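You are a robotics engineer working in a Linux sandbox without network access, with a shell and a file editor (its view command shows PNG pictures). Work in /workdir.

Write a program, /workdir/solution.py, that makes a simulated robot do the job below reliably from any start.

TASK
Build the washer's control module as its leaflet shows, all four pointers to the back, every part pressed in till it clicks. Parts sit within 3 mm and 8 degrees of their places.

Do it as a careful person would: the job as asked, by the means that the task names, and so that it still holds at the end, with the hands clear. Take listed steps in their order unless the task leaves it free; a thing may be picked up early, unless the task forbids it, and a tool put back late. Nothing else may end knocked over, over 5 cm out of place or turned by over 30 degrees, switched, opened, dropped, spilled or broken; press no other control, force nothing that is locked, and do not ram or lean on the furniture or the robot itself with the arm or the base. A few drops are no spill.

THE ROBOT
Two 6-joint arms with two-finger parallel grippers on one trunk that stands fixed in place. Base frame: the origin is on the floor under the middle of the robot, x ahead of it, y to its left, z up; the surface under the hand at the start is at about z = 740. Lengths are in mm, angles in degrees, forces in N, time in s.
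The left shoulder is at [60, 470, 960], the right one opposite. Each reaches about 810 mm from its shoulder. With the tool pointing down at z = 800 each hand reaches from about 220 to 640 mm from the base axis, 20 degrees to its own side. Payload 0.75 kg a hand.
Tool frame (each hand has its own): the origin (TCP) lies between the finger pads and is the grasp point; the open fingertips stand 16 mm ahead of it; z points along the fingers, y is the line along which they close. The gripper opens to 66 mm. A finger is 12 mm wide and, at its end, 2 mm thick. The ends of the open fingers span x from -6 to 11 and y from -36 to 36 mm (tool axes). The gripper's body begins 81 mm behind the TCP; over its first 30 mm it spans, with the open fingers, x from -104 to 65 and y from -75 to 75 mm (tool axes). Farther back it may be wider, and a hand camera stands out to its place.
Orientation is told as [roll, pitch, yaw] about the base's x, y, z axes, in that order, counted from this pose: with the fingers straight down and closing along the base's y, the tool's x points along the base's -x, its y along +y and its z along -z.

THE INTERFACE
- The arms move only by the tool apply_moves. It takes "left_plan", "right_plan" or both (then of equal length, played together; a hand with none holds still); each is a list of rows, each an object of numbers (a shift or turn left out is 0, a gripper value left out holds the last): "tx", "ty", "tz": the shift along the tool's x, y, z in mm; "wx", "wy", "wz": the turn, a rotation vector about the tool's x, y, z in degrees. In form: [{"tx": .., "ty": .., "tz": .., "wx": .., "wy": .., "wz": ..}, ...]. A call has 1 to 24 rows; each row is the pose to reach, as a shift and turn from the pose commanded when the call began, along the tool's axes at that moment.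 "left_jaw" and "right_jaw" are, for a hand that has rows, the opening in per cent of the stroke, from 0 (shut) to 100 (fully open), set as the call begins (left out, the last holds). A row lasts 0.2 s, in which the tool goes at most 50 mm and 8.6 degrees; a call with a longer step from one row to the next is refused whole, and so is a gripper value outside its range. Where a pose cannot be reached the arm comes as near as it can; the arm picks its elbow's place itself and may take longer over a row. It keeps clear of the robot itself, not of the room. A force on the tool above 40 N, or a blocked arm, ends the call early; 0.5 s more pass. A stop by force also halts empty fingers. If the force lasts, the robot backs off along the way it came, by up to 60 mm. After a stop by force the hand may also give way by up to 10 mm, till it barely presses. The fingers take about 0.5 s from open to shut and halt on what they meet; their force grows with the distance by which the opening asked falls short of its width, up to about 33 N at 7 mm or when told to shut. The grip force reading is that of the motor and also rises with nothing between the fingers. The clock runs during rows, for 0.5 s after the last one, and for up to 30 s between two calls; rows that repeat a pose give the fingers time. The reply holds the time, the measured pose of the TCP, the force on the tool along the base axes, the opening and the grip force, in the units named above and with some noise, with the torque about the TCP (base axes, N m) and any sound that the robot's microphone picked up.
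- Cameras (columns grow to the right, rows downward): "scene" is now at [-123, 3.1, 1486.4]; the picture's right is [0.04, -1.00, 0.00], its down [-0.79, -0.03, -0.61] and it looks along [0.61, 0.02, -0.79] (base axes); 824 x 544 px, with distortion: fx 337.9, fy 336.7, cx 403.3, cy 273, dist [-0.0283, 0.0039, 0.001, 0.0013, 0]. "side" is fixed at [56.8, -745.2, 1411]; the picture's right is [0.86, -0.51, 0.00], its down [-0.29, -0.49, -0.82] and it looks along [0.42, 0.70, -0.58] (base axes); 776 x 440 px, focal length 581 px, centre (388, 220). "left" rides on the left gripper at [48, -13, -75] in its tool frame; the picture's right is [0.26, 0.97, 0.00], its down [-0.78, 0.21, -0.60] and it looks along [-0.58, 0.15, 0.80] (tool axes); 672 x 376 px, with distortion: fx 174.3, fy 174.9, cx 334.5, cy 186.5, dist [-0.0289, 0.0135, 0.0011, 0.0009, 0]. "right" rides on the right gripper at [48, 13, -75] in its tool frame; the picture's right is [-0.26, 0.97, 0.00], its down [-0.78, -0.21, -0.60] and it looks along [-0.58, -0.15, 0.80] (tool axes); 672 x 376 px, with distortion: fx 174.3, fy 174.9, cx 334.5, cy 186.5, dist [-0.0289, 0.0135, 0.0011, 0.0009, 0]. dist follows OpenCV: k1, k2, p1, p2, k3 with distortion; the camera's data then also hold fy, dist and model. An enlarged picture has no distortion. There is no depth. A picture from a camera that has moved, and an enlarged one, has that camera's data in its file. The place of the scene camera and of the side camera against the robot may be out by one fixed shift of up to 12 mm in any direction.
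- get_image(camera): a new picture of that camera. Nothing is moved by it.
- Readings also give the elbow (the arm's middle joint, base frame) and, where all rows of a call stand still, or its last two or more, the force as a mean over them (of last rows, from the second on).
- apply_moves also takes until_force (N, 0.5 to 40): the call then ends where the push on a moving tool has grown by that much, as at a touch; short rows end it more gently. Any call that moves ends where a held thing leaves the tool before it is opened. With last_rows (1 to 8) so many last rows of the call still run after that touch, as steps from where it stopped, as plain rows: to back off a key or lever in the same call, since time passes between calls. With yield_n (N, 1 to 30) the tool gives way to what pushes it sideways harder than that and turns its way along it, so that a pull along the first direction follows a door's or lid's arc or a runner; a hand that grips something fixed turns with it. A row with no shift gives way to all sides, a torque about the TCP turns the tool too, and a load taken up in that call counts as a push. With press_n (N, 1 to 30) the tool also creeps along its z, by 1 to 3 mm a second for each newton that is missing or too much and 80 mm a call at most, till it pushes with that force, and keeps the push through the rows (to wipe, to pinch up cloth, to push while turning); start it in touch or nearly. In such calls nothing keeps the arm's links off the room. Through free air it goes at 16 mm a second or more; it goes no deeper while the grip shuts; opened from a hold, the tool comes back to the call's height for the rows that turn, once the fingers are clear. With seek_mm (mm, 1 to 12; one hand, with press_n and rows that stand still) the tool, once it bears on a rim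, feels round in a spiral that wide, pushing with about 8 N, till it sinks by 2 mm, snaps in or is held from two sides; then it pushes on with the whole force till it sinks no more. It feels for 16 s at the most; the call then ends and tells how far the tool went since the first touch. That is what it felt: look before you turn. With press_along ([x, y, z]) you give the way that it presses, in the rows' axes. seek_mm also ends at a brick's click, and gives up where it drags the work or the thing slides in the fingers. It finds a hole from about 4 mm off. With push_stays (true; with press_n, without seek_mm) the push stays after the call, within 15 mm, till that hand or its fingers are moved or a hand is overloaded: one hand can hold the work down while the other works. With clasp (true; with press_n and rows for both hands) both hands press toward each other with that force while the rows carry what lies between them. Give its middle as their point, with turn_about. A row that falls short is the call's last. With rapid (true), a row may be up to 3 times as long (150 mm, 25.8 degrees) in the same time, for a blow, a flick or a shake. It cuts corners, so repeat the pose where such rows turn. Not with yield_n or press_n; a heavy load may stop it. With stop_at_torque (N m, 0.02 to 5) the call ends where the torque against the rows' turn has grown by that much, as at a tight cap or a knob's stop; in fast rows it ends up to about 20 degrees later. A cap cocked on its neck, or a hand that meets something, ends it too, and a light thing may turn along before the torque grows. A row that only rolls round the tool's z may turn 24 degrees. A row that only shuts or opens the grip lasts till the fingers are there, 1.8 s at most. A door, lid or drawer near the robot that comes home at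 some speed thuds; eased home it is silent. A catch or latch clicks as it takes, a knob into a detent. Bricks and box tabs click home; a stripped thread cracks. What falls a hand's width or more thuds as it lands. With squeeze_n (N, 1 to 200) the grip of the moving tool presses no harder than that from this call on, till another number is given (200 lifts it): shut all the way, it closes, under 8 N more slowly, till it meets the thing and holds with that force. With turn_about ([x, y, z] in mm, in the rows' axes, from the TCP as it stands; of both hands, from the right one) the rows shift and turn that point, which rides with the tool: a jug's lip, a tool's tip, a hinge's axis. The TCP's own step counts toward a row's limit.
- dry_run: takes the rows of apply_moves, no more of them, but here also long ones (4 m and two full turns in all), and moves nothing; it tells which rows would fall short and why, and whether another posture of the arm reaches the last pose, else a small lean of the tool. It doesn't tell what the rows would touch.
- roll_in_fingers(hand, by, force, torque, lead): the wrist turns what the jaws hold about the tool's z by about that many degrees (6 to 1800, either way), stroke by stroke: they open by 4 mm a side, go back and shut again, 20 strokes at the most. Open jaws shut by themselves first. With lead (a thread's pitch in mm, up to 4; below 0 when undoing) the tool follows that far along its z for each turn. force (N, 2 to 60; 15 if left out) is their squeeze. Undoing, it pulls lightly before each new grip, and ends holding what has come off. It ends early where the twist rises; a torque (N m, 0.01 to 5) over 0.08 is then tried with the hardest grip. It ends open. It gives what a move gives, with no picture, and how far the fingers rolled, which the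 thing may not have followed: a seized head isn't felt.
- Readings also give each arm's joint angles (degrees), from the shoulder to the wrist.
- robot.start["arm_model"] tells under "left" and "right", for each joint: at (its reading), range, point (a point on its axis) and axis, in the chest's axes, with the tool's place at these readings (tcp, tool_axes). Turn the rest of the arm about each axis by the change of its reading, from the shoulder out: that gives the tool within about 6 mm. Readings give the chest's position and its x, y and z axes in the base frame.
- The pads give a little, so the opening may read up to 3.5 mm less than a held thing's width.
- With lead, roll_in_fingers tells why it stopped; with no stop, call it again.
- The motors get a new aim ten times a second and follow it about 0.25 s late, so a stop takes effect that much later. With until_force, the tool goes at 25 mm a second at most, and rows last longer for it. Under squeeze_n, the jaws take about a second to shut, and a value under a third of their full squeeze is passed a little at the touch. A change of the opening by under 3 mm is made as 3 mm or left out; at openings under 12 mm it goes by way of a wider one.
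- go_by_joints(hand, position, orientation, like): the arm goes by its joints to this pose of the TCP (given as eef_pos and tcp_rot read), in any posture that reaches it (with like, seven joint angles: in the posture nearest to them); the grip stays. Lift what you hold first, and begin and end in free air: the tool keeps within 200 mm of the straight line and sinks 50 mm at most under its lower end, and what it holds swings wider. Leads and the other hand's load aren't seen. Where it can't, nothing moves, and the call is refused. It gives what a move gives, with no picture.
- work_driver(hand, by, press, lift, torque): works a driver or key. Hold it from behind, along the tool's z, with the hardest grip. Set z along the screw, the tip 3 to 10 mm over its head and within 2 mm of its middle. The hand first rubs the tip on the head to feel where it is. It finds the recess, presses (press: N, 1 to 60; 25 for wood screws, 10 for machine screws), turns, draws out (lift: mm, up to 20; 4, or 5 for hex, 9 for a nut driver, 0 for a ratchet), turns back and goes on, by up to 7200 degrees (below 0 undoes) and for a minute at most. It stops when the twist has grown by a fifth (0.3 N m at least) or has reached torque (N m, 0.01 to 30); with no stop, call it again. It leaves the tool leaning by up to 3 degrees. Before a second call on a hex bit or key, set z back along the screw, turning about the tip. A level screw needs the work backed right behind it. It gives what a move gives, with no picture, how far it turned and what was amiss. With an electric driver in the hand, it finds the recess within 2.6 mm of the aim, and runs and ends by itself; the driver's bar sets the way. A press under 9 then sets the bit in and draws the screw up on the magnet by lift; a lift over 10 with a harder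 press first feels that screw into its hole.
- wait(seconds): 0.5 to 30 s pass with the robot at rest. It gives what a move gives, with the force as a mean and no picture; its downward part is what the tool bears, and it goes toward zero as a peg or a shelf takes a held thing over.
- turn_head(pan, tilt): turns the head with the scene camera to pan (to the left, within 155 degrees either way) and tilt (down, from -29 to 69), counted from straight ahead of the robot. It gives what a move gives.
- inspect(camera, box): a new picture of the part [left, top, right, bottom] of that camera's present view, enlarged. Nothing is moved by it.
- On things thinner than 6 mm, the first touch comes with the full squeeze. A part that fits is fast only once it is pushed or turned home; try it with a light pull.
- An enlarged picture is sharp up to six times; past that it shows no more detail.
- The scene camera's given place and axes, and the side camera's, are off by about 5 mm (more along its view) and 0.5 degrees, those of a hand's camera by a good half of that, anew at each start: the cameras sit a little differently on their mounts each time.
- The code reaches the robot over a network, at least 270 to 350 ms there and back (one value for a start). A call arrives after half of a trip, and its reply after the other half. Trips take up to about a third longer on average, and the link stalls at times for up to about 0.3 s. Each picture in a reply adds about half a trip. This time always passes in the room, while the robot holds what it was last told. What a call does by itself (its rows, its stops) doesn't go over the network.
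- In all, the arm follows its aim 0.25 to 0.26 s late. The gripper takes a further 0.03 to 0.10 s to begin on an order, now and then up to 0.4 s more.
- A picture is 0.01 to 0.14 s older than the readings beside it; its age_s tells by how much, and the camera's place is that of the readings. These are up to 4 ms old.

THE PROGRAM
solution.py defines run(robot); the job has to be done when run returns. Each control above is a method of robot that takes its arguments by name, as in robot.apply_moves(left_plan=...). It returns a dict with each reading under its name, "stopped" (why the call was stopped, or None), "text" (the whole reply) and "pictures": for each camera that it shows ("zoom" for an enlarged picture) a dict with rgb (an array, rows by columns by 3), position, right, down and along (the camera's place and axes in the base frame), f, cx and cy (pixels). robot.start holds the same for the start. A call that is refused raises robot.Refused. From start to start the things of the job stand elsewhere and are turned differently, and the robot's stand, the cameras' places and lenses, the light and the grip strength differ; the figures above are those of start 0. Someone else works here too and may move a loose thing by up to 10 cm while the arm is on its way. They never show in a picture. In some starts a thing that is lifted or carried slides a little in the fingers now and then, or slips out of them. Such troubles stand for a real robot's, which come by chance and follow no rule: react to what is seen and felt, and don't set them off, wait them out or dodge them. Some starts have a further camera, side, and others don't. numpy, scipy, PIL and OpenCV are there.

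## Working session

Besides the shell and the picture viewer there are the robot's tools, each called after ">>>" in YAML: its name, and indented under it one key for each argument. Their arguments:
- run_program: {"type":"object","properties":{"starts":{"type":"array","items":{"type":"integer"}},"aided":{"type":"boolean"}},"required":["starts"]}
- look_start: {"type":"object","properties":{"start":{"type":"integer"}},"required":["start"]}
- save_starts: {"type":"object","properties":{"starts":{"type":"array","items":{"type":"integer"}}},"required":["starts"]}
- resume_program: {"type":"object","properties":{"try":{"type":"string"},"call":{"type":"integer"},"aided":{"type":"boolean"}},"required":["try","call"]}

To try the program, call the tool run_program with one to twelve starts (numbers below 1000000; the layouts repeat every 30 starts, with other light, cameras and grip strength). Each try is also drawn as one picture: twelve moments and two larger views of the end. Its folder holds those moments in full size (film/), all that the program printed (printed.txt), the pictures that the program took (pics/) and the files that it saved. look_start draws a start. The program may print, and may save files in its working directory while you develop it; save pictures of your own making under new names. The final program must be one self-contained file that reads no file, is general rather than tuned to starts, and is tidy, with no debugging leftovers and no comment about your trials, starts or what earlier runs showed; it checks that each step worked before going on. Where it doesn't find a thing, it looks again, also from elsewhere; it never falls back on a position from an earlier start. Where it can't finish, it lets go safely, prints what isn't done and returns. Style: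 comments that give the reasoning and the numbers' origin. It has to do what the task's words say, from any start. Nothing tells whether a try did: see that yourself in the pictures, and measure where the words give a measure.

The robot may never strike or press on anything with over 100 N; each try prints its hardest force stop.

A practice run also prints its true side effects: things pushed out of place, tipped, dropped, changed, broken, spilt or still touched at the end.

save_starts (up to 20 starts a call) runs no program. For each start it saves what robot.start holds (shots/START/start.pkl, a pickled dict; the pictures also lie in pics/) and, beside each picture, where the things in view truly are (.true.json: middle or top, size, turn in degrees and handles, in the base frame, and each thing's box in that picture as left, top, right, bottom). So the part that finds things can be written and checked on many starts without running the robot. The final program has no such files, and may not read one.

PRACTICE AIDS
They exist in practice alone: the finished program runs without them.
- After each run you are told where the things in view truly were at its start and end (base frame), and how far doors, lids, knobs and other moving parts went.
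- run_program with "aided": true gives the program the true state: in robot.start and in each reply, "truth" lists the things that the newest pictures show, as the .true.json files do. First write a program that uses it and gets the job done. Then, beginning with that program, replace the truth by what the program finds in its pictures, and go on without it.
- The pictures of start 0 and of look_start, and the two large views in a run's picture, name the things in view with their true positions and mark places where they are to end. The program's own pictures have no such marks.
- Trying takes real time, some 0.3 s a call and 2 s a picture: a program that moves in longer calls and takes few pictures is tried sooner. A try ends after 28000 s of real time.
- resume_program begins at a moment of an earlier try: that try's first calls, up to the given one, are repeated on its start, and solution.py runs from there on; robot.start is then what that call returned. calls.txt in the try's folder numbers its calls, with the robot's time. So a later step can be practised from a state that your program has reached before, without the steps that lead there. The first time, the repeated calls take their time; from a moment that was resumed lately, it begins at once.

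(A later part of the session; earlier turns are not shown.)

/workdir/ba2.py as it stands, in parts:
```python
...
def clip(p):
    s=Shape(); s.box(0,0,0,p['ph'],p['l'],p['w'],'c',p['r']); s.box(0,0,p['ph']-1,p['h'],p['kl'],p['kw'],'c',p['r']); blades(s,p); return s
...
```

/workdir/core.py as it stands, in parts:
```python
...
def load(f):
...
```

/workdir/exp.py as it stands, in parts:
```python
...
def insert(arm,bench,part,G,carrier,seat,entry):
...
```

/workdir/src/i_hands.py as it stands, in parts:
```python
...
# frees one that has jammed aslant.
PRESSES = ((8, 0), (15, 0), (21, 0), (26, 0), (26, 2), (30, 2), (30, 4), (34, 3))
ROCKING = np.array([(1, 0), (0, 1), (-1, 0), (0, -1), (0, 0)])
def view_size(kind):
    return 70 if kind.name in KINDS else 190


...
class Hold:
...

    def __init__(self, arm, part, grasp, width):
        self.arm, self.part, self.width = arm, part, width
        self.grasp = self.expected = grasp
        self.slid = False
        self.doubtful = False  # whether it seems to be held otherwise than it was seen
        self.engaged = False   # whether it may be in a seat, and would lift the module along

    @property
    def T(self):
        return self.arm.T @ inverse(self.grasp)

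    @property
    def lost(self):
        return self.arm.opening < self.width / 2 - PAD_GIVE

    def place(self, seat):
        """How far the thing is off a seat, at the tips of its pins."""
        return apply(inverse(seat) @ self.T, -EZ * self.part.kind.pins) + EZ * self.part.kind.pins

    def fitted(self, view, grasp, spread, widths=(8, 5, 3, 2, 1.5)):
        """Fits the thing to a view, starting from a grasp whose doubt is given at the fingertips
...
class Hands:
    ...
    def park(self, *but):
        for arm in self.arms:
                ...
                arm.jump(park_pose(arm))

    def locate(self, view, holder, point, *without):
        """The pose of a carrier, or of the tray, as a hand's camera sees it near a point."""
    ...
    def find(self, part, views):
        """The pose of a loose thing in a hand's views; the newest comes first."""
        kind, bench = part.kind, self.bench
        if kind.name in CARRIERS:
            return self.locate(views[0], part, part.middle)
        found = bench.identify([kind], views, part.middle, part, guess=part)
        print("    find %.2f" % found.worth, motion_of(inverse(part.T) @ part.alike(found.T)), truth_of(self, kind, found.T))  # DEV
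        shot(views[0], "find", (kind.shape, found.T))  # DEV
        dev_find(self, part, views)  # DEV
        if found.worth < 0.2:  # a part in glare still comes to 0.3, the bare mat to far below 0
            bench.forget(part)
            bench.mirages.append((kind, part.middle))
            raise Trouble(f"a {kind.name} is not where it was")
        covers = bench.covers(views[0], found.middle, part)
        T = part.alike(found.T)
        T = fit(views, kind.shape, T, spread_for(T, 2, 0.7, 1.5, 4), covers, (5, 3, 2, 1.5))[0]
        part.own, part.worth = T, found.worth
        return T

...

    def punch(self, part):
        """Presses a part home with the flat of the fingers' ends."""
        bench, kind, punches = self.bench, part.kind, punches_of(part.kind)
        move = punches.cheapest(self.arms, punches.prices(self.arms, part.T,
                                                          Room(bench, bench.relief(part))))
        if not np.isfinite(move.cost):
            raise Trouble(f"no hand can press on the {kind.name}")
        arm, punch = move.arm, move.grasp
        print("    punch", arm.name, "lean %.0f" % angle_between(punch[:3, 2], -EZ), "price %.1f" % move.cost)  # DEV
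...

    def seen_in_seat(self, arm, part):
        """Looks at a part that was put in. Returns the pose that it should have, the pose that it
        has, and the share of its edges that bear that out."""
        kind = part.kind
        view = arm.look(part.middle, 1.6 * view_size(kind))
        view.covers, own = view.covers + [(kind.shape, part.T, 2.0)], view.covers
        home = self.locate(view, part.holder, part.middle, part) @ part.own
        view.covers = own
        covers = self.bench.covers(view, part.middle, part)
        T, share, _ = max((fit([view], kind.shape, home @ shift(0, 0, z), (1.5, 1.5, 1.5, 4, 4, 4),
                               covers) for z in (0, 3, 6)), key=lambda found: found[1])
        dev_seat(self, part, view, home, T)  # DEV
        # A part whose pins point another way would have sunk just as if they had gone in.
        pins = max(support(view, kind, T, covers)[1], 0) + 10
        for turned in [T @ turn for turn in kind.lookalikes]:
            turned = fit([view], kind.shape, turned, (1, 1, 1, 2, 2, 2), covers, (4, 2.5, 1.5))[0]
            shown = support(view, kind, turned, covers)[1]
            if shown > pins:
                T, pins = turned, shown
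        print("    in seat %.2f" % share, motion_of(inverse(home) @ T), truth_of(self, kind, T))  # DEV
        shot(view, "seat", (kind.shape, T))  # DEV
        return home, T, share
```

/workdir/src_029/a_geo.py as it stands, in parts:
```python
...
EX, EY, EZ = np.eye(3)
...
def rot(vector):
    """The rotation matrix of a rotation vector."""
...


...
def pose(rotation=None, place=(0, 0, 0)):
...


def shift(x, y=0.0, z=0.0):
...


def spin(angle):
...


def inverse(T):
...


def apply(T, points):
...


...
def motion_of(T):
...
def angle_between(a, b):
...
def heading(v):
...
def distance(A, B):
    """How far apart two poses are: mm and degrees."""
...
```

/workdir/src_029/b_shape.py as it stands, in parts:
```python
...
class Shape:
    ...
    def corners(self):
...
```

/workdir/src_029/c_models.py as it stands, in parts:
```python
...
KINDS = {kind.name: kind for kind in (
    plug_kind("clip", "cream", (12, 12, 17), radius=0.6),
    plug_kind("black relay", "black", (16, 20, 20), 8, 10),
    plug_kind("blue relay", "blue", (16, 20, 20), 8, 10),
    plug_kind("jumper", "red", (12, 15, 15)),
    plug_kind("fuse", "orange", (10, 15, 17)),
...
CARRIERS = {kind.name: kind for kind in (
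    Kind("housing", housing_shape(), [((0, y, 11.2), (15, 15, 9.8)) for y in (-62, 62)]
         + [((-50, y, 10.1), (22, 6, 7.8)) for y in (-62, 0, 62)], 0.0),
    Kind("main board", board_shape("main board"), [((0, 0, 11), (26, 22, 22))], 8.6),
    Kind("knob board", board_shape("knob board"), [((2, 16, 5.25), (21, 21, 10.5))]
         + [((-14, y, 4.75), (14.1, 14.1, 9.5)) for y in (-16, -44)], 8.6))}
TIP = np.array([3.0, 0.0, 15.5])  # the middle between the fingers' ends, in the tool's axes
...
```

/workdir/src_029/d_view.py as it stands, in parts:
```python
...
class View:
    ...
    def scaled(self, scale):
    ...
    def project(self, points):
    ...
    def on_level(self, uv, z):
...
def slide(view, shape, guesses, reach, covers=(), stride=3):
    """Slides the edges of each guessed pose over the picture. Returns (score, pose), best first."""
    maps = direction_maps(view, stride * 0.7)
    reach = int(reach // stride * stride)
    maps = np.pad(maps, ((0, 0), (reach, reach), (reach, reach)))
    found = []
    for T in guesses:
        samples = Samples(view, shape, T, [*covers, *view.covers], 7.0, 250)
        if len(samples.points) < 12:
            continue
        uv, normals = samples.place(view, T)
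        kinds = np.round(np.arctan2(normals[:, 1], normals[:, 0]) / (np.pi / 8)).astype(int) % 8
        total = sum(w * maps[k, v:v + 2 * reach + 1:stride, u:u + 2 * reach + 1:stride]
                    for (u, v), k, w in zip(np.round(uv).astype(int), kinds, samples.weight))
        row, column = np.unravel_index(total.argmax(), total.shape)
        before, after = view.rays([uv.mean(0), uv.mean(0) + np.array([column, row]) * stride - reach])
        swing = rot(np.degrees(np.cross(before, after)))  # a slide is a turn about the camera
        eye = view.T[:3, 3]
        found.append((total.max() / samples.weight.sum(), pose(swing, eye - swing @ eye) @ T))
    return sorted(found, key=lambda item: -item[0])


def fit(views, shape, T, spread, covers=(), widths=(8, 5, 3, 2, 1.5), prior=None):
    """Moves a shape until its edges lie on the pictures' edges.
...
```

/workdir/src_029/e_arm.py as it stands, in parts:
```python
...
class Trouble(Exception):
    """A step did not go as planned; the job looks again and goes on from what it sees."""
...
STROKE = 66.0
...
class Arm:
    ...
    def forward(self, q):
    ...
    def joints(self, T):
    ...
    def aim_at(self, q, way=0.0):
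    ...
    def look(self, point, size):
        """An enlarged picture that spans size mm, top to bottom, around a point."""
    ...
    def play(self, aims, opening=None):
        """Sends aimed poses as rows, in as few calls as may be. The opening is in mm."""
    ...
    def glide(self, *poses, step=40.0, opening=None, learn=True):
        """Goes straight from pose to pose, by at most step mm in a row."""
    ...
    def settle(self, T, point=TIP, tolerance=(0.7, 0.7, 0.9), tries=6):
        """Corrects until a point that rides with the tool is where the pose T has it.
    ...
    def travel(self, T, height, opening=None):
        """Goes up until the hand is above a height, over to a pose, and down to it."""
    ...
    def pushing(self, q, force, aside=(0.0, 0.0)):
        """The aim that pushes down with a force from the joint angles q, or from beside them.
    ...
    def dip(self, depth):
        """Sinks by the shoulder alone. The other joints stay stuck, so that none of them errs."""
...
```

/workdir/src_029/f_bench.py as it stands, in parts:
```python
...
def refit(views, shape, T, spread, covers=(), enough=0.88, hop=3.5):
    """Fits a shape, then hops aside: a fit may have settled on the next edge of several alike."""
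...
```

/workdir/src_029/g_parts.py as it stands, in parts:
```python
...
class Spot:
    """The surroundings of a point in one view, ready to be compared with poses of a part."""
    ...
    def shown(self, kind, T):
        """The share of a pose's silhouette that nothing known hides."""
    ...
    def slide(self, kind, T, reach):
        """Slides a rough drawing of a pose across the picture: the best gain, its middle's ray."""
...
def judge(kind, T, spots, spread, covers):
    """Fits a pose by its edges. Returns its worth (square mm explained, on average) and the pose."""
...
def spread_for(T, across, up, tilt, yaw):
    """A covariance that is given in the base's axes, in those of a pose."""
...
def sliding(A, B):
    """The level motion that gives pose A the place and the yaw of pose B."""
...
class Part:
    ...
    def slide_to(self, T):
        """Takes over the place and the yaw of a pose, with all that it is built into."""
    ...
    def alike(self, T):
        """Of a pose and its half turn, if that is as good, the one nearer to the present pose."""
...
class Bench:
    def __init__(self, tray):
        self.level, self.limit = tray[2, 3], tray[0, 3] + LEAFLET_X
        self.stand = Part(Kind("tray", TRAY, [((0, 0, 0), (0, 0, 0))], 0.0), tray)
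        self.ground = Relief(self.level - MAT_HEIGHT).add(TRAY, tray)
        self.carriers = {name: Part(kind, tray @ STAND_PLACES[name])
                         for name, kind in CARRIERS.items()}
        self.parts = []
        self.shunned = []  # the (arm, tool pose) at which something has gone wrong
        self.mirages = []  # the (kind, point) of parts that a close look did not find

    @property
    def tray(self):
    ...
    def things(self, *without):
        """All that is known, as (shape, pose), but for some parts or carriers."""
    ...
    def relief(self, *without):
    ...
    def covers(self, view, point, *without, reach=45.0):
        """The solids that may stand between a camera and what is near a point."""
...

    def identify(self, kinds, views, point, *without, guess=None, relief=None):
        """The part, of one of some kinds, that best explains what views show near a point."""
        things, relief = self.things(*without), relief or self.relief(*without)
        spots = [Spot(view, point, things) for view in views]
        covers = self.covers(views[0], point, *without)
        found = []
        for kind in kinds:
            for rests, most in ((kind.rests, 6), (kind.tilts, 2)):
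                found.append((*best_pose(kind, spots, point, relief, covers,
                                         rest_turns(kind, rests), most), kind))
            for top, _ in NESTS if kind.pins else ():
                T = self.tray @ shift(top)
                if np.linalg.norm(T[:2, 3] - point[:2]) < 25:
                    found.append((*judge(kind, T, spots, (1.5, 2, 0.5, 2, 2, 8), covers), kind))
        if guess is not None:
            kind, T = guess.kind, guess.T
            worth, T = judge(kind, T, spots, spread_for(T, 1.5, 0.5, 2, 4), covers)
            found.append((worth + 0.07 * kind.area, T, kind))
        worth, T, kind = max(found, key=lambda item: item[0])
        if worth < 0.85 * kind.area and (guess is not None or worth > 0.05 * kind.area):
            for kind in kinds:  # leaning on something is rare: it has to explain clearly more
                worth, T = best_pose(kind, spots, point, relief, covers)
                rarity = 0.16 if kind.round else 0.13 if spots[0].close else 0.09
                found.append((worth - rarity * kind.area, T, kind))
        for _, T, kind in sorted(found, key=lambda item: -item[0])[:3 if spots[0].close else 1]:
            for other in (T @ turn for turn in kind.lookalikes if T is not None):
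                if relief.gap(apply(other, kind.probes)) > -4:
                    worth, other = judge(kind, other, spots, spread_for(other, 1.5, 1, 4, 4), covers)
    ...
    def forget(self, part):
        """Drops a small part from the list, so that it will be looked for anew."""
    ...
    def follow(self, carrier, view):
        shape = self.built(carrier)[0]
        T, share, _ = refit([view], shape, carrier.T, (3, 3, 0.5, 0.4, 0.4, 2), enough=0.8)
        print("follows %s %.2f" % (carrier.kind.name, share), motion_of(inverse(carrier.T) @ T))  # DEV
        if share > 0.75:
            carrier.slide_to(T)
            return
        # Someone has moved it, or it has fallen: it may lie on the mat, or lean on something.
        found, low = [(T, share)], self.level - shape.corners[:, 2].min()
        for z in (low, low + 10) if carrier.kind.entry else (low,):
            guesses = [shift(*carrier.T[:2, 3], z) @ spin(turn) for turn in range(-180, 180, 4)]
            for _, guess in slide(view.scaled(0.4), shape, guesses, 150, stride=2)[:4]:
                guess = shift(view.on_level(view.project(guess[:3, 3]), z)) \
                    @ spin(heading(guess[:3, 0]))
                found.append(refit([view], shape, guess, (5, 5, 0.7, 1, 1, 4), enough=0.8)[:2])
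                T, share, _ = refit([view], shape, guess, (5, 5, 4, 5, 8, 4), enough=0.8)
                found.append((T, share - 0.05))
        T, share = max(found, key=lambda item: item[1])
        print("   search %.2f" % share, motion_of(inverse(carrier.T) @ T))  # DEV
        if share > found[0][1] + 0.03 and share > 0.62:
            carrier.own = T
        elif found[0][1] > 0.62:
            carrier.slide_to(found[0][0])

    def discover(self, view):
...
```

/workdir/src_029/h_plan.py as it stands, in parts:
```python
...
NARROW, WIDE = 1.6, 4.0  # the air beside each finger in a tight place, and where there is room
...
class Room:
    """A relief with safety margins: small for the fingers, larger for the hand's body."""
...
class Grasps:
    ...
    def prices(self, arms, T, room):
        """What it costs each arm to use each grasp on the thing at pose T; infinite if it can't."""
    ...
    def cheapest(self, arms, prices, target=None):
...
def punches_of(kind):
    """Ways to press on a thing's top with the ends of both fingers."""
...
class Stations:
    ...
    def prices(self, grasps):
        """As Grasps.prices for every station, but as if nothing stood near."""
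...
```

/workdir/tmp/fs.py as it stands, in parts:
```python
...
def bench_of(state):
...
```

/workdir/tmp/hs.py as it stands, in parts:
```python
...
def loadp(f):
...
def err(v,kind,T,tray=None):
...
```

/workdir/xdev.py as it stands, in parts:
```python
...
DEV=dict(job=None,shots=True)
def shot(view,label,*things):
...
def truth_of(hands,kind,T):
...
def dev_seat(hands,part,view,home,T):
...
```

```bash
cd /workdir && cat > tmp/ss.py <<'EOF'
import sys,time; sys.path.insert(0,'/workdir/tmp')
from fs import *
def one(f):
    v=loadp(f)
    if v.kind not in KINDS: return None
    kind=KINDS[v.kind]; b,allp=bench_of(v.state); part=allp[v.index]; home=v.home; t=time.time()
    middle=apply(home,kind.middle)
    spots=[Spot(v,middle,b.things(part))]; covers=b.covers(v,middle,part)
    G=[home@shift(0,0,z) for z in (0,3,6)]+[home@shift(0,0,4)@pose(rot(a*s*12)) for a in (EX,EY) for s in (-1,1) if kind.pins]
    w,T=max((judge(kind,g,spots,(1.5,1.5,1.5,4,4,4),covers) for g in G),key=lambda x:x[0])
    t1=time.time()-t
    r=dict(f=f,name=v.name,kind=v.kind,clicked=part.clicked,w=w/kind.area,T=T,e=err(v,kind,T),off=motion_of(inverse(home)@T),old=motion_of(inverse(home)@v.found),eh=err(v,kind,home),shown=spots[0].shown(kind,T))
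    p=b.identify([kind],[v],middle,part,guess=Part(kind,T))
    r.update(w2=p.worth,T2=p.T,e2=err(v,kind,p.T),move=distance(p.T,T) if not kind.pins else min(distance(p.T@u,T) for u in kind.turns),t=time.time()-t,t1=t1)
    return r
if __name__=='__main__':
    from multiprocessing import Pool
    R=[r for r in Pool(2).map(one,sorted(glob.glob('runs/%s_start*/v*_seat.pkl'%sys.argv[1])),4) if r]; pickle.dump(R,open('tmp/ss.pkl','wb'))
    print(len(R),np.mean([r['t'] for r in R]),np.mean([r['t1'] for r in R]))
    for k in KINDS: print(k,np.sort([round(r['w'],2) for r in R if r['kind']==k]))
    for r in R:
        if not r['clicked'] or r['w']<.4 or r['move'][0]>2 or r['move'][1]>8 or np.abs(r['off'][3:5]).max()>6:
            print(r['name'],r['kind'],r['clicked'],'w %.2f'%r['w'],r['off'].round(0),'e',r['e'] and '%.1f %.0f'%r['e'],'| w2 %.2f move %.1f %.0f'%(r['w2'],*r['move']),'e2',r['e2'] and '%.1f %.0f'%r['e2'],'shown %.2f'%r['shown'])
EOF
OMP_NUM_THREADS=1 timeout 560 python tmp/ss.py 030
```

```text
149 1.3006153522721873 0.08427067251013429
clip [0.7  0.71 0.72 0.72 0.74 0.76 0.77 0.79 0.8  0.82 0.83 0.83 0.84 0.84 0.85 0.85 0.87 0.87 0.87 0.9 ]
black relay [-0.12  0.12  0.2   0.21  0.21  0.26  0.27  0.27  0.29  0.3   0.3   0.3   0.31  0.32  0.32  0.34  0.37  0.4   0.4   0.41  0.41  0.43  0.56  0.58  0.61]
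blue relay [-0.16 -0.09  0.19  0.25  0.29  0.29  0.3   0.3   0.3   0.3   0.36  0.37  0.4   0.4   0.41  0.42  0.42  0.44  0.46  0.47  0.49  0.52  0.71  0.75]
jumper [0.24 0.26 0.27 0.39 0.39 0.52 0.53 0.63]
fuse [0.16 0.17 0.22 0.25 0.25 0.27 0.31 0.33]
display [0.53 0.57 0.59 0.64 0.68 0.69 0.71 0.72]
green key [0.16 0.17 0.46 0.46 0.5  0.52 0.53 0.55]
yellow key [0.28 0.29 0.33 0.59 0.63 0.63 0.67 0.67]
blue key [0.23 0.26 0.59 0.6  0.62 0.64 0.66 0.68]
dial [0.78 0.79 0.98 1.04 1.1  1.21 1.29 1.3 ]
knob [0.38 0.45 0.5  0.6  0.62 0.66 0.67 0.7  0.73 0.75 0.91 0.95 0.96 0.97 0.97 0.97 0.99 1.01 1.01 1.03 1.03 1.04 1.04 1.1 ]
11/0332 blue relay False w 0.42 [ 1. -0.  2.  1.  2.  0.] e 0.9 -1 | w2 0.49 move 0.1 1 e2 0.8 -0 shown 1.00
11/0404 blue relay False w 0.36 [ 0.  0.  0.  1.  2. -0.] e 1.1 -0 | w2 0.43 move 0.0 0 e2 1.1 -0 shown 1.00
11/0451 black relay False w 0.40 [ 1.  0.  1. -2.  1. -1.] e 0.6 -0 | w2 0.47 move 0.1 0 e2 0.5 -0 shown 1.00
12/0434 blue relay False w 0.42 [ 0.  0.  1. -1.  1. -0.] e 1.0 -0 | w2 0.49 move 0.1 0 e2 1.0 -0 shown 1.00
12/0499 blue relay False w 0.37 [ 0.  1. -0.  0.  3.  1.] e 0.5 0 | w2 0.44 move 0.0 0 e2 0.5 0 shown 1.00
12/0541 black relay False w 0.56 [ 1. -0.  4.  1. 14.  1.] e 1.7 -1 | w2 0.63 move 0.1 0 e2 1.6 -1 shown 1.00
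12/0602 black relay False w 0.41 [1. 0. 2. 0. 6. 0.] e 1.1 -1 | w2 0.50 move 0.1 1 e2 1.1 -1 shown 1.00
12/0660 jumper False w 0.39 [ 1.  0. -1.  0. -2. -0.] e 0.8 -1 | w2 0.46 move 0.1 0 e2 0.9 -1 shown 1.00
12/0740 fuse True w 0.25 [ -0.  -1.   5. -10.  -3.  -1.] e 7.2 9 | w2 0.32 move 0.1 0 e2 7.3 9 shown 1.00
14/0307 blue relay False w 0.40 [-0.  0.  1. -1.  2. -1.] e 1.0 1 | w2 0.46 move 0.2 0 e2 0.8 1 shown 1.00
14/0349 blue relay False w 0.44 [ 1. -0.  0. -2.  3. -0.] e 1.9 1 | w2 0.51 move 0.1 0 e2 1.9 1 shown 1.00
14/0397 black relay False w 0.32 [0. 0. 3. 0. 2. 1.] e 1.8 -1 | w2 0.39 move 0.0 0 e2 1.7 -1 shown 1.00
14/0483 black relay False w 0.30 [ 0.  0.  0. -4.  2. -1.] e 0.8 -0 | w2 0.37 move 0.1 0 e2 0.9 0 shown 1.00
14/0662 fuse True w 0.22 [-0. -0. -0. -2. -0. -0.] e 3.1 1 | w2 0.29 move 0.0 0 e2 3.1 1 shown 1.00
14/0700 green key True w 0.17 [-1. -0.  3.  1. 11.  0.] e 4.4 9 | w2 0.25 move 0.2 1 e2 4.3 11 shown 1.00
14/0731 yellow key True w 0.28 [ 1. -0.  2. -3. -1.  1.] e None | w2 0.34 move 0.2 0 e2 None shown 1.00
14/0780 blue key True w 0.23 [ 0. -0.  4.  3. 12.  0.] e None | w2 0.30 move 0.1 0 e2 None shown 1.00
14/0848 knob True w 0.38 [-1. -0.  1. -0. -1.  1.] e 2.1 0 | w2 0.45 move 0.2 0 e2 2.3 0 shown 1.00
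15/0401 blue relay False w 0.49 [ 1.  0.  1.  0.  5. -0.] e 1.8 2 | w2 0.56 move 0.1 0 e2 1.8 2 shown 1.00
15/0440 blue relay False w 0.40 [ 1. -0. -0. -1.  5. -0.] e 2.0 1 | w2 0.47 move 0.1 0 e2 2.0 1 shown 1.00
15/0491 black relay False w 0.34 [1. 0. 1. 0. 2. 0.] e 1.2 -0 | w2 0.41 move 0.1 0 e2 1.2 -0 shown 1.00
15/0539 black relay False w 0.30 [ 0.  0. -0. -0.  3. -0.] e 1.6 -1 | w2 0.37 move 0.0 0 e2 1.6 -1 shown 1.00
15/0591 jumper False w 0.39 [-0. -0.  1. -0. -1.  2.] e 2.4 -1 | w2 0.45 move 0.2 0 e2 2.2 -1 shown 1.00
15/0680 fuse True w 0.27 [-0. -0. -1. -4. -1. -0.] e 3.2 2 | w2 0.31 move 0.0 1 e2 3.2 4 shown 1.00
15/0720 green key True w 0.16 [-0.  0.  3.  1. -1.  1.] e 3.7 -0 | w2 0.23 move 0.0 0 e2 3.7 -0 shown 1.00
15/0749 yellow key True w 0.29 [ 2.  1.  4.  8. -1. -1.] e None | w2 0.36 move 0.1 1 e2 None shown 1.00
16/0413 blue relay True w 0.30 [ 0.  0. -0.  1.  3.  1.] e 0.5 0 | w2 0.37 move 0.1 1 e2 0.5 0 shown 1.00
16/0469 blue relay True w 0.30 [ 0.  0.  1.  0.  3. -2.] e 1.5 0 | w2 0.37 move 0.1 0 e2 1.6 1 shown 1.00
16/0504 black relay True w 0.27 [ 0.  0.  0. -0.  3. -1.] e 1.1 0 | w2 0.34 move 0.2 1 e2 1.1 0 shown 1.00
16/0546 black relay False w 0.32 [ 0.  1.  2. -2.  8.  0.] e 1.1 -0 | w2 0.39 move 0.1 0 e2 1.0 0 shown 1.00
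16/0757 fuse False w 0.33 [  0.   0.   4. -12.  -4.  -1.] e 1.2 3 | w2 0.40 move 0.1 0 e2 1.3 3 shown 1.00
17/0278 clip False w 0.72 [-0.  0.  1. -1.  2.  1.] e 1.3 0 | w2 0.79 move 0.1 0 e2 1.3 0 shown 1.00
17/0399 blue relay False w 0.47 [ 1. -0.  2. -0.  6.  1.] e 0.4 1 | w2 0.54 move 0.1 0 e2 0.5 1 shown 1.00
17/0455 blue relay True w 0.29 [ 0.  0.  1.  1.  2. -0.] e 1.5 1 | w2 0.36 move 0.1 0 e2 1.6 1 shown 1.00
17/0489 black relay False w 0.29 [ 0.  0.  0. -0.  3. -1.] e 1.0 -1 | w2 0.36 move 0.0 0 e2 1.0 -1 shown 1.00
17/0537 black relay True w 0.27 [1. 0. 2. 1. 6. 0.] e 2.8 2 | w2 0.34 move 0.3 1 e2 2.6 2 shown 1.00
17/0576 jumper True w 0.63 [-0.  0. -1.  1. -7.  1.] e 0.5 1 | w2 0.70 move 0.1 1 e2 0.6 2 shown 0.96
17/0666 fuse True w 0.31 [-0.  0. -1. -1. -1. -1.] e 1.5 -1 | w2 0.37 move 0.1 0 e2 1.4 -1 shown 1.00
17/0735 yellow key True w 0.33 [ 0. -0. -0. -1.  1.  0.] e None | w2 0.41 move 0.1 0 e2 None shown 1.00
17/0786 blue key True w 0.26 [ 0.  0. -0. -2.  1.  1.] e None | w2 0.33 move 0.0 0 e2 None shown 1.00
2/0323 clip False w 0.74 [ 1.  0. -0. -1. -1.  0.] e 1.0 0 | w2 0.81 move 0.1 0 e2 1.0 0 shown 1.00
2/0429 blue relay True w 0.30 [ 0.  0.  1. -0.  3. -1.] e 1.4 0 | w2 0.37 move 0.1 0 e2 1.5 0 shown 1.00
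2/0490 blue relay False w 0.41 [ 1.  0. -0. -2.  4. -1.] e 2.0 1 | w2 0.48 move 0.1 0 e2 2.1 1 shown 1.00
2/0538 black relay False w 0.31 [ 1.  0.  2. -1.  2. -1.] e 0.9 -0 | w2 0.39 move 0.2 0 e2 0.7 -0 shown 1.00
2/0575 black relay True w 0.30 [-0.  0. -2. -2.  1. -0.] e 1.3 -2 | w2 0.36 move 0.1 1 e2 1.2 -1 shown 1.00
2/0618 jumper True w 0.26 [ 0.  0. -1.  1.  1. -1.] e 1.9 -0 | w2 0.33 move 0.1 0 e2 1.8 -0 shown 1.00
2/0682 fuse True w 0.25 [-0. -0. -1. -2. -2.  0.] e 2.5 1 | w2 0.32 move 0.1 0 e2 2.5 1 shown 1.00
4/0416 blue relay False w 0.52 [ 1.  1.  3.  1. 10.  2.] e 0.7 0 | w2 0.59 move 0.1 0 e2 0.7 0 shown 1.00
4/0479 blue relay True w 0.29 [ 0.  0. -1. -1.  0.  0.] e 0.1 -0 | w2 0.37 move 0.2 1 e2 0.2 -1 shown 1.00
4/0553 black relay True w 0.26 [ 1.  0.  1. -0.  0. -1.] e 1.5 -3 | w2 0.33 move 0.0 1 e2 1.5 -3 shown 1.00
4/0614 jumper True w 0.27 [-0.  0. -1.  0. -0. -1.] e 1.4 -2 | w2 0.34 move 0.1 0 e2 1.3 -2 shown 1.00
4/0714 fuse True w 0.16 [ 0. -0. -1.  1. -1. -0.] e 2.2 1 | w2 0.23 move 0.1 1 e2 2.2 1 shown 0.99
8/0334 clip False w 0.72 [-0.  0.  0. -3.  2.  1.] e 0.2 -0 | w2 0.79 move 0.1 1 e2 0.2 0 shown 1.00
8/0442 blue relay False w 0.46 [ 1.  0.  1. -1.  6. -1.] e 1.6 1 | w2 0.53 move 0.1 0 e2 1.5 2 shown 1.00
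8/0491 blue relay False w 0.19 [ 1. -0.  4.  1. 12.  1.] e 3.1 -17 | w2 0.52 move 14.1 92 e2 5.4 61 shown 1.00
8/0507 blue relay False w 0.25 [ 1.  1.  4.  1. 10. -1.] e 4.0 -22 | w2 0.53 move 14.7 94 e2 5.1 59 shown 1.00
8/0526 blue relay False w -0.16 [-2. -0. -0.  0.  4.  0.] e 42.7 -116 | w2 0.05 move 26.8 117 e2 36.5 -26 shown 1.00
8/0540 blue relay False w -0.09 [ -2.   1.   4. -13.   2.  -1.] e 44.4 -107 | w2 -0.03 move 0.1 0 e2 44.5 -107 shown 1.00
8/0821 black relay False w 0.40 [ 2. -0.  4.  9. -1.  1.] e 9.3 8 | w2 0.49 move 0.6 2 e2 9.2 6 shown 1.00
8/0850 black relay False w 0.37 [ 1.  0.  6. 12.  1. -3.] e 10.5 11 | w2 0.44 move 0.3 1 e2 10.4 11 shown 1.00
8/0878 black relay False w -0.12 [  0.  -0.   4.  -2. -11.  -1.] e 13.9 11 | w2 0.10 move 21.5 110 e2 26.1 87 shown 1.00
8/0936 black relay False w 0.12 [0. 0. 2. 0. 7. 1.] e 9.5 -11 | w2 0.27 move 35.5 111 e2 26.5 95 shown 1.00
8/0963 black relay False w 0.41 [ 1. -0.  2. -1. 13. -0.] e 7.3 2 | w2 0.48 move 0.2 0 e2 7.2 2 shown 1.00
8/0987 black relay False w 0.21 [-0. -0.  4.  3. 13. -1.] e 8.6 1 | w2 0.28 move 0.1 0 e2 8.6 1 shown 1.00
8/1014 black relay False w 0.20 [ 2. -1.  3. -1.  3.  0.] e 7.7 -7 | w2 0.27 move 0.2 1 e2 7.6 -8 shown 1.00
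8/1038 black relay False w 0.43 [ 2. -1.  6. 10.  0. -2.] e 10.1 9 | w2 0.51 move 0.2 0 e2 10.1 9 shown 1.00
9/0305 blue relay True w 0.30 [ 0.  0.  1. -1.  3. -1.] e 1.5 -0 | w2 0.37 move 0.1 0 e2 1.6 0 shown 1.00
9/0432 black relay False w 0.21 [ 0.  1.  3. -2.  5. -1.] e 0.6 1 | w2 0.28 move 0.0 0 e2 0.6 1 shown 1.00
9/0484 jumper True w 0.24 [-0.  0. -1.  0.  1. -2.] e 1.6 -1 | w2 0.31 move 0.1 0 e2 1.5 -1 shown 1.00
9/0585 fuse True w 0.17 [-0.  0.  1.  0. -1.  0.] e 4.0 -0 | w2 0.23 move 0.0 0 e2 4.0 0 shown 0.98
```

```bash
cd /workdir && python - <<'EOF'
import re
def sub(f,a,b):
    s=open(f).read(); assert s.count(a)==1,(f,a[:50],s.count(a)); open(f,'w').write(s.replace(a,b))
g='src/g_parts.py'
sub(g,'''    def identify(self, kinds, views, point, *without, guess=None, relief=None):
        """The part, of one of some kinds, that best explains what views show near a point."""''',
'''    def identify(self, kinds, views, point, *without, guesses=(), relief=None):
        """The part, of one of some kinds, that best explains what views show near a point. Guesses
        are poses in which there is reason to expect the first kind."""''')
sub(g,'''        if guess is not None:
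            kind, T = guess.kind, guess.T
            worth, T = judge(kind, T, spots, spread_for(T, 1.5, 0.5, 2, 4), covers)
            found.append((worth + 0.07 * kind.area, T, kind))
        worth, T, kind = max(found, key=lambda item: item[0])
        if worth < 0.85 * kind.area and (guess is not None or worth > 0.05 * kind.area):''',
'''        for T in guesses:
            spread = spread_for(T, 1.5, 0.5, 2, 4) if len(guesses) == 1 else (1.5, 1.5, 1.5, 4, 4, 4)
            worth, T = judge(kinds[0], T, spots, spread, covers)
            found.append((worth + 0.07 * kinds[0].area, T, kinds[0]))
        worth, T, kind = max(found, key=lambda item: item[0])
        if worth < 0.85 * kind.area and (guesses or worth > 0.05 * kind.area):''')
sub(g,'''        if share > 0.75:
            carrier.slide_to(T)
            return
        # Someone has moved it, or it has fallen: it may lie on the mat, or lean on something.
        found, low = [(T, share)], self.level - shape.corners[:, 2].min()
        for z in (low, low + 10) if carrier.kind.entry else (low,):
            guesses = [shift(*carrier.T[:2, 3], z) @ spin(turn) for turn in range(-180, 180, 4)]
            for _, guess in slide(view.scaled(0.4), shape, guesses, 150, stride=2)[:4]:
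                guess = shift(view.on_level(view.project(guess[:3, 3]), z)) \\
                    @ spin(heading(guess[:3, 0]))
                found.append(refit([view], shape, guess, (5, 5, 0.7, 1, 1, 4), enough=0.8)[:2])
                T, share, _ = refit([view], shape, guess, (5, 5, 4, 5, 8, 4), enough=0.8)
                found.append((T, share - 0.05))
        T, share = max(found, key=lambda item: item[1])
        print("   search %.2f" % share, motion_of(inverse(carrier.T) @ T))  # DEV
        if share > found[0][1] + 0.03 and share > 0.62:
            carrier.own = T
        elif found[0][1] > 0.62:
            carrier.slide_to(found[0][0])
''','''        if share > 0.75 and carrier.tilt < 0.5:
            carrier.slide_to(T)
            return
        # Someone has moved it, or it has fallen: it may lie on the mat, or lean on something.
        found = [(sliding(carrier.T, T) @ carrier.T, share + 0.03) if carrier.tilt < 0.5
                 else (T, share - 0.05)]
        low = self.level - shape.corners[:, 2].min()
        for z in (low, low + 10) if carrier.kind.entry else (low,):
            guesses = [shift(*carrier.T[:2, 3], z) @ spin(turn) for turn in range(-180, 180, 4)]
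            for _, guess in slide(view.scaled(0.4), shape, guesses, 150, stride=2)[:4]:
                guess = shift(view.on_level(view.project(guess[:3, 3]), z)) \\
                    @ spin(heading(guess[:3, 0]))
                T, share, _ = refit([view], shape, guess, (5, 5, 0.5, 0.4, 0.4, 4), enough=0.8)
                found.append((sliding(guess, T) @ guess, share))
                T, share, _ = refit([view], shape, guess, (5, 5, 4, 5, 8, 4), enough=0.8)
                found.append((T, share - 0.05))
        T, share = max(found, key=lambda item: item[1])
        print("   search %.2f" % share, motion_of(inverse(carrier.T) @ T))  # DEV
        if share > 0.62:
            carrier.own = T
''')
sub(g,'''    @property
    def root(self):''','''    @property
    def tilt(self):
        return angle_between(self.T[:3, 2], EZ)

    @property
    def root(self):''')
h='src/i_hands.py'
sub(h,'part.middle, part, guess=part)','part.middle, part, guesses=[part.T])')
sub(h,'(30, 4), (34, 3))','(30, 4), (32, 3))')
s=open(h).read(); i=s.index('    def punch(self, part):')
s=s[:i]+'''    def seen_in_seat(self, arm, part):
        """Looks at a part that was put in. Returns the pose that it should have, and it as seen."""
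        kind = part.kind
        view = arm.look(part.middle, 1.6 * view_size(kind))
        view.covers, own = view.covers + [(kind.shape, part.T, 2.0)], view.covers
        home = self.locate(view, part.holder, part.middle, part) @ part.own
        view.covers = own
        if kind.name in CARRIERS:
            T, share, _ = max((fit([view], kind.shape, home @ shift(0, 0, z), (1.5, 1.5, 1.5, 4, 4, 4),
                                   self.bench.covers(view, part.middle, part)) for z in (0, 3, 6)),
                              key=lambda found: found[1])
            found = Part(kind, T, share - 0.45)
        else:  # it may stand high, or have jammed aslant
            guesses = [home @ shift(0, 0, z) for z in (0, 3, 6)] + [
                home @ shift(0, 0, 4) @ pose(rot(12 * axis)) for axis in (EX, -EX, EY, -EY)]
            found = self.bench.identify([kind], [view], part.middle, part, guesses=guesses)
            found.own = part.alike(found.T)
        dev_seat(self, part, view, home, found.T)  # DEV
        print("    in seat %.2f" % found.worth, motion_of(inverse(home) @ found.T), truth_of(self, kind, found.T))  # DEV
        shot(view, "seat", (kind.shape, found.T))  # DEV
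        return home, found

    def punch(self, part):
        """Presses a part home with the flat of the fingers' ends."""
        bench, kind, punches = self.bench, part.kind, punches_of(part.kind)
        move = punches.cheapest(self.arms, punches.prices(self.arms, part.T,
                                                          Room(bench, bench.relief(part))))
        if not np.isfinite(move.cost):
            raise Trouble(f"no hand can press on the {kind.name}")
        arm, punch = move.arm, move.grasp
        print("    punch", arm.name, "lean %.0f" % angle_between(punch[:3, 2], -EZ), "price %.1f" % move.cost)  # DEV
        self.park(arm)
        arm.travel(shift(0, 0, 30) @ part.T @ punch, self.height, STROKE)
        home, found = self.seen_in_seat(arm, part)
        aim = apply(home @ punch, TIP)
        place = apply(found.T @ punch, TIP) - aim
        # Among the module's other parts one is worth 0.23 or more, an empty socket 0.1 at most.
        there = found.worth > 0.15
        if not there or found.tilt > 17 or np.hypot(*place[:2]) > 9 or part.punches == 3:
            # It is loose again: it will be looked for, taken out and put in anew.
            bench.suspects += [(part.holder, part.own)] * there
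            part.own, part.holder = found.T, None
            if not there:
                bench.forget(part)
            raise Trouble(f"the {kind.name} does not stand in its seat as it should")
        above = shift(place[0], place[1], np.clip(place[2], 3, 6) + 4) @ home @ punch
        arm.glide(shift(0, 0, 15) @ above, opening=move.width + 2 * NARROW)
        arm.glide(above, step=5)
        arm.settle(above, tolerance=(1.0, 1.0, 1.5), tries=4)
        clicks, part.punches = self.clicks, part.punches + 1
        try:
            arm.dip(apply(arm.T, TIP)[2] - aim[2] + 1)
            anchor, touch = arm.q, apply(arm.T, TIP)
            print("      touch", touch - aim, arm.force.round(0))  # DEV
            for force, sway in PRESSES:
                # As they press, the fingers draw the top of a leaning part over its socket.
                drawn = -place[:2] * min(force / 20, 1)
                tip = apply(arm.T, TIP)
                strayed = min(np.hypot(*(tip - touch)[:2]), np.hypot(*(tip - aim)[:2])) > 4.5
                if self.clicks > clicks or tip[2] < aim[2] - 5 or strayed:
                    break
                ways = ROCKING.repeat(2, 0) if sway else np.zeros((3, 2))
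                arm.play([arm.pushing(anchor, force, drawn + way * sway) for way in ways])
                print("      press", force, sway, apply(arm.T, TIP) - aim, arm.force.round(0))  # DEV
            eased = arm.joints(shift(*(arm.T - arm.forward(anchor))[:2, 3]) @ arm.forward(anchor))
            arm.play([arm.pushing(eased, 4), arm.aim_at(eased)])
            arm.glide(shift(0, 0, 30) @ arm.T, step=8, learn=False)
        finally:
            part.clicked = self.clicks > clicks
            print("    punched", part.clicked)  # DEV
            if not part.clicked:
                bench.shunned.append((arm, home @ punch))
'''
open(h,'w').write(s)
sub(g,'''        self.mirages = []  # the (kind, point) of parts that a close look did not find
''','''        self.mirages = []  # the (kind, point) of parts that a close look did not find
        self.suspects = []  # the (carrier, seat) in which a loose part may have been left
''')
EOF
grep -n "touch\|press " runs/030_start12/log.txt | head -50 | cut -c1-120
```

```text
474:      touch [-0.41  0.42  1.84] [-4.  3.  4.]
475:      press 8 0 [0.12 0.74 1.46] [-5.  4.  8.]
476:      press 15 0 [0.13 0.64 1.36] [-1.  2. 16.]
477:      press 21 0 [0.42 0.84 1.16] [ 4. -3. 20.]
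479:      press 26 0 [ 0.31  1.22 -1.05] [ 5. -4. 20.]
553:      touch [-1.86  0.74  0.37] [-6.  6.  3.]
554:      press 8 0 [-0.99  0.94 -0.01] [ 5. -3. 10.]
556:      press 15 0 [-1.03  1.03 -0.33] [ 6. -4. 18.]
607:      touch [1.69 0.69 3.11] [-3.  2.  7.]
608:      press 8 0 [1.79 0.79 3.01] [ 0. -1. 11.]
609:      press 15 0 [1.89 0.69 2.91] [-2. -0. 16.]
610:      press 21 0 [2.2  0.75 2.7 ] [ 5. -4. 25.]
611:      press 26 0 [2.2  0.85 2.6 ] [ 5. -3. 26.]
612:      press 26 2 [2.2  1.01 2.75] [ 5. -3. 26.]
613:      press 30 2 [2.26 1.21 2.6 ] [ 4. -2. 27.]
614:      press 30 4 [4.64 1.32 1.36] [11. -6. 29.]
616:      press 34 3 [ 5.69  1.74 -0.28] [16. -9. 28.]
687:      touch [-3.18  0.36  2.1 ] [-5.  6.  4.]
688:      press 8 0 [-2.47  0.35  2.  ] [ 4. -4. 12.]
689:      press 15 0 [-1.54  1.45  1.22] [ 1. -0. 16.]
690:      press 21 0 [-1.73  1.45  0.92] [ 6. -6. 21.]
692:      press 26 0 [-1.63  1.64 -0.38] [ 1.  0. 21.]
751:      touch [-0.5   1.54 -0.55] [-2.  2.  2.]
752:      press 8 0 [-0.52  1.58 -0.84] [-5.  2. 10.]
754:      press 15 0 [-0.54  2.13 -2.02] [ 2. -2. 13.]
```

```bash
cd /workdir && sed -n 596,606p runs/030_start12/log.txt | cut -c1-150; cat > tmp/pp.py <<'EOF'
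import sys; sys.path.insert(0,'/workdir/tmp')
from fs import *
R=pickle.load(open('tmp/ss.pkl','rb'))
for r in R:
    if r['clicked'] or r['name'].startswith('8/'): continue
    v=loadp(r['f']); k=KINDS[r['kind']]
    place=apply(r['T'],(0,0,k.height))-apply(v.home,(0,0,k.height))
    L=open(os.path.dirname(r['f'])+'/log.txt').read().split('\n'); n=int(r['name'].split('/')[1])
    i=max(j for j,l in enumerate(L) if l.strip()=='shot %d'%n)
    P=[]
    for l in L[i:i+40]:
        if 'punched' in l: break
        if 'touch' in l or 'press ' in l: P.append(l.split('[')[0].strip()+' '+str(np.array(l.split('[')[1].split(']')[0].split(),float).round(1)))
    print(r['name'],r['kind'],'place',place.round(1),'|',P[0] if P else '',P[-1] if P else '',l.strip())
EOF
python tmp/pp.py
```

```text
    pressed False [ 1.89  0.73  3.22 -0.14 15.89 -0.2 ]
      follow 6 [-0.41  0.35  0.69] [ 0.   -0.19  0.16  0.   -0.05 -0.33] [ 0.03 -1.    0.76  1.   -0.19 -1.  ]
    punch left lean 0 price 0.0
      follow 33 [0.78 0.13 0.49] [-0.05  0.04 -0.18 -0.03  0.1   0.09] [-0.02  1.    1.   -0.01 -1.    0.01]
    locate main board 0.93 [ 0.41 -0.02  0.61  0.15 -0.33  0.01]
      shot 541
    in seat 0.80 [-2.49 -0.25  0.85 -0.52 -0.42 -0.25] TRUTH err [ 5.9  0.1 -1.1] tilt 1/16
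      shot 541
      follow 2 [-0.15 -0.38  0.14] [ 0.02 -0.01 -0.01  0.07 -0.01 -0.03] [-1.  1. -1. -1. -1.  1.]
      follow 4 [ 0.51 -0.11 -0.99] [ 0.    0.3  -0.35 -0.07  0.23 -0.  ] [ 0.1   1.    1.    0.33 -1.   -0.09]
      settle [ 0.48 -0.07 -1.  ] 0.19
11/0332 blue relay place [-1.3  0.5  2. ] | touch [-1.1  1.3  3.2] press 26 2 [-0.4  1.1 -0.2] punched True
11/0404 blue relay place [-1.2  0.1  0.5] | touch [-1.9  0.3  1.2] press 21 0 [-0.6 -0.6 -0.2] punched True
11/0451 black relay place [-1.  -0.7  0.6] | touch [-2.1  0.3  2.3] press 21 0 [-1.8  1.1  0.4] punched True
12/0434 blue relay place [-0.8 -0.6  1.4] | touch [-0.4  0.4  1.8] press 26 0 [ 0.3  1.2 -1. ] punched True
12/0499 blue relay place [-1.2 -0.5 -0.3] | touch [-1.9  0.7  0.4] press 15 0 [-1.   1.  -0.3] punched True
12/0541 black relay place [-6.1  0.3  3. ] | touch [1.7 0.7 3.1] press 34 3 [ 5.7  1.7 -0.3] punched True
12/0602 black relay place [-2.5 -0.4  2.2] | touch [-3.2  0.4  2.1] press 26 0 [-1.6  1.6 -0.4] punched True
12/0660 jumper place [-0.1 -0.4 -0.8] | touch [-0.5  1.5 -0.6] press 15 0 [-0.5  2.1 -2. ] punched True
14/0307 blue relay place [-0.7 -0.5  1.1] | touch [-2.5  0.7  1.4] press 21 0 [-2.   0.9  0.3] punched True
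14/0349 blue relay place [-1.7 -0.2  0.4] | touch [-1.4 -0.2  3.2] press 26 0 [-2.2  0.7 -0.2] punched True
14/0397 black relay place [-0.8  0.1  2.7] | touch [-2.8  0.8  2.1] press 26 2 [-1.5  1.7 -0.8] punched True
14/0483 black relay place [-0.9 -1.3  0.4] | touch [-1.4  1.   1. ] press 15 0 [-0.6  1.9  0. ] punched True
15/0401 blue relay place [-2.7 -0.2  1.2] | touch [-2.6  1.3  3.4] press 26 0 [-1.8  2.2  1. ] punched True
15/0440 blue relay place [-2.5 -0.2 -0.3] | touch [-4.7  1.1  2.1] press 30 2 [-4.2  2.5 -0.3] punched True
15/0491 black relay place [-1.5 -0.   1.4] | touch [-2.2  1.2  2.6] press 26 2 [-1.1  2.  -0.8] punched True
15/0539 black relay place [-1.4 -0.2 -0.1] | touch [-3.7  1.7  0.7] press 8 0 [-3.7  2.6  0.2] punched True
15/0591 jumper place [ 0.3 -0.   0.9] | touch [-2.8  1.  -0.2] press 15 0 [-2.6  1.1 -0.9] punched True
16/0546 black relay place [-3.3 -1.4  1.4] | touch [-4.4 -2.2  2.1] press 26 0 [-3.4 -1.4  0.5] punched True
16/0757 fuse place [ 1.  -3.7  4. ] | touch [ 0.1 -1.1  4.9] press 21 0 [-1.2 -0.2 -0.7] punched True
17/0278 clip place [0.6 0.5 0.9] | touch [-0.6  0.6  2.8] press 26 2 [-0.8  0.2 -0.7] punched True
17/0399 blue relay place [-2.6 -0.1  2.1] | touch [-3.8  1.1  2.9] press 26 0 [-4.3  1.   0.6] punched True
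17/0489 black relay place [-1.6 -0.   0.3] | touch [-3.6  1.1  0.8] press 26 0 [-3.2  0.8 -0.5] punched True
2/0323 clip place [ 0.4  0.4 -0. ] | touch [-0.4  0.8  1.5] press 26 0 [-0.8  0.8 -1.3] punched True
2/0490 blue relay place [-2.3 -0.8 -0.2] | touch [-1.9 -1.1  2.2] press 26 0 [-1.7  0.2 -0.4] punched True
2/0538 black relay place [-1.5 -0.6  1.6] | touch [-0.8 -0.   2.9] press 26 0 [-0.2  0.8 -0.7] punched True
4/0416 blue relay place [-4.1 -0.5  2.7] | touch [-3.8 -1.1  2.7] press 26 2 [-0.9 -0.  -1.5] punched True
9/0432 black relay place [-2.2 -1.3  3. ] | touch [-2.8 -1.   5. ] press 26 2 [-2.3 -0.8  0.3] punched True
```

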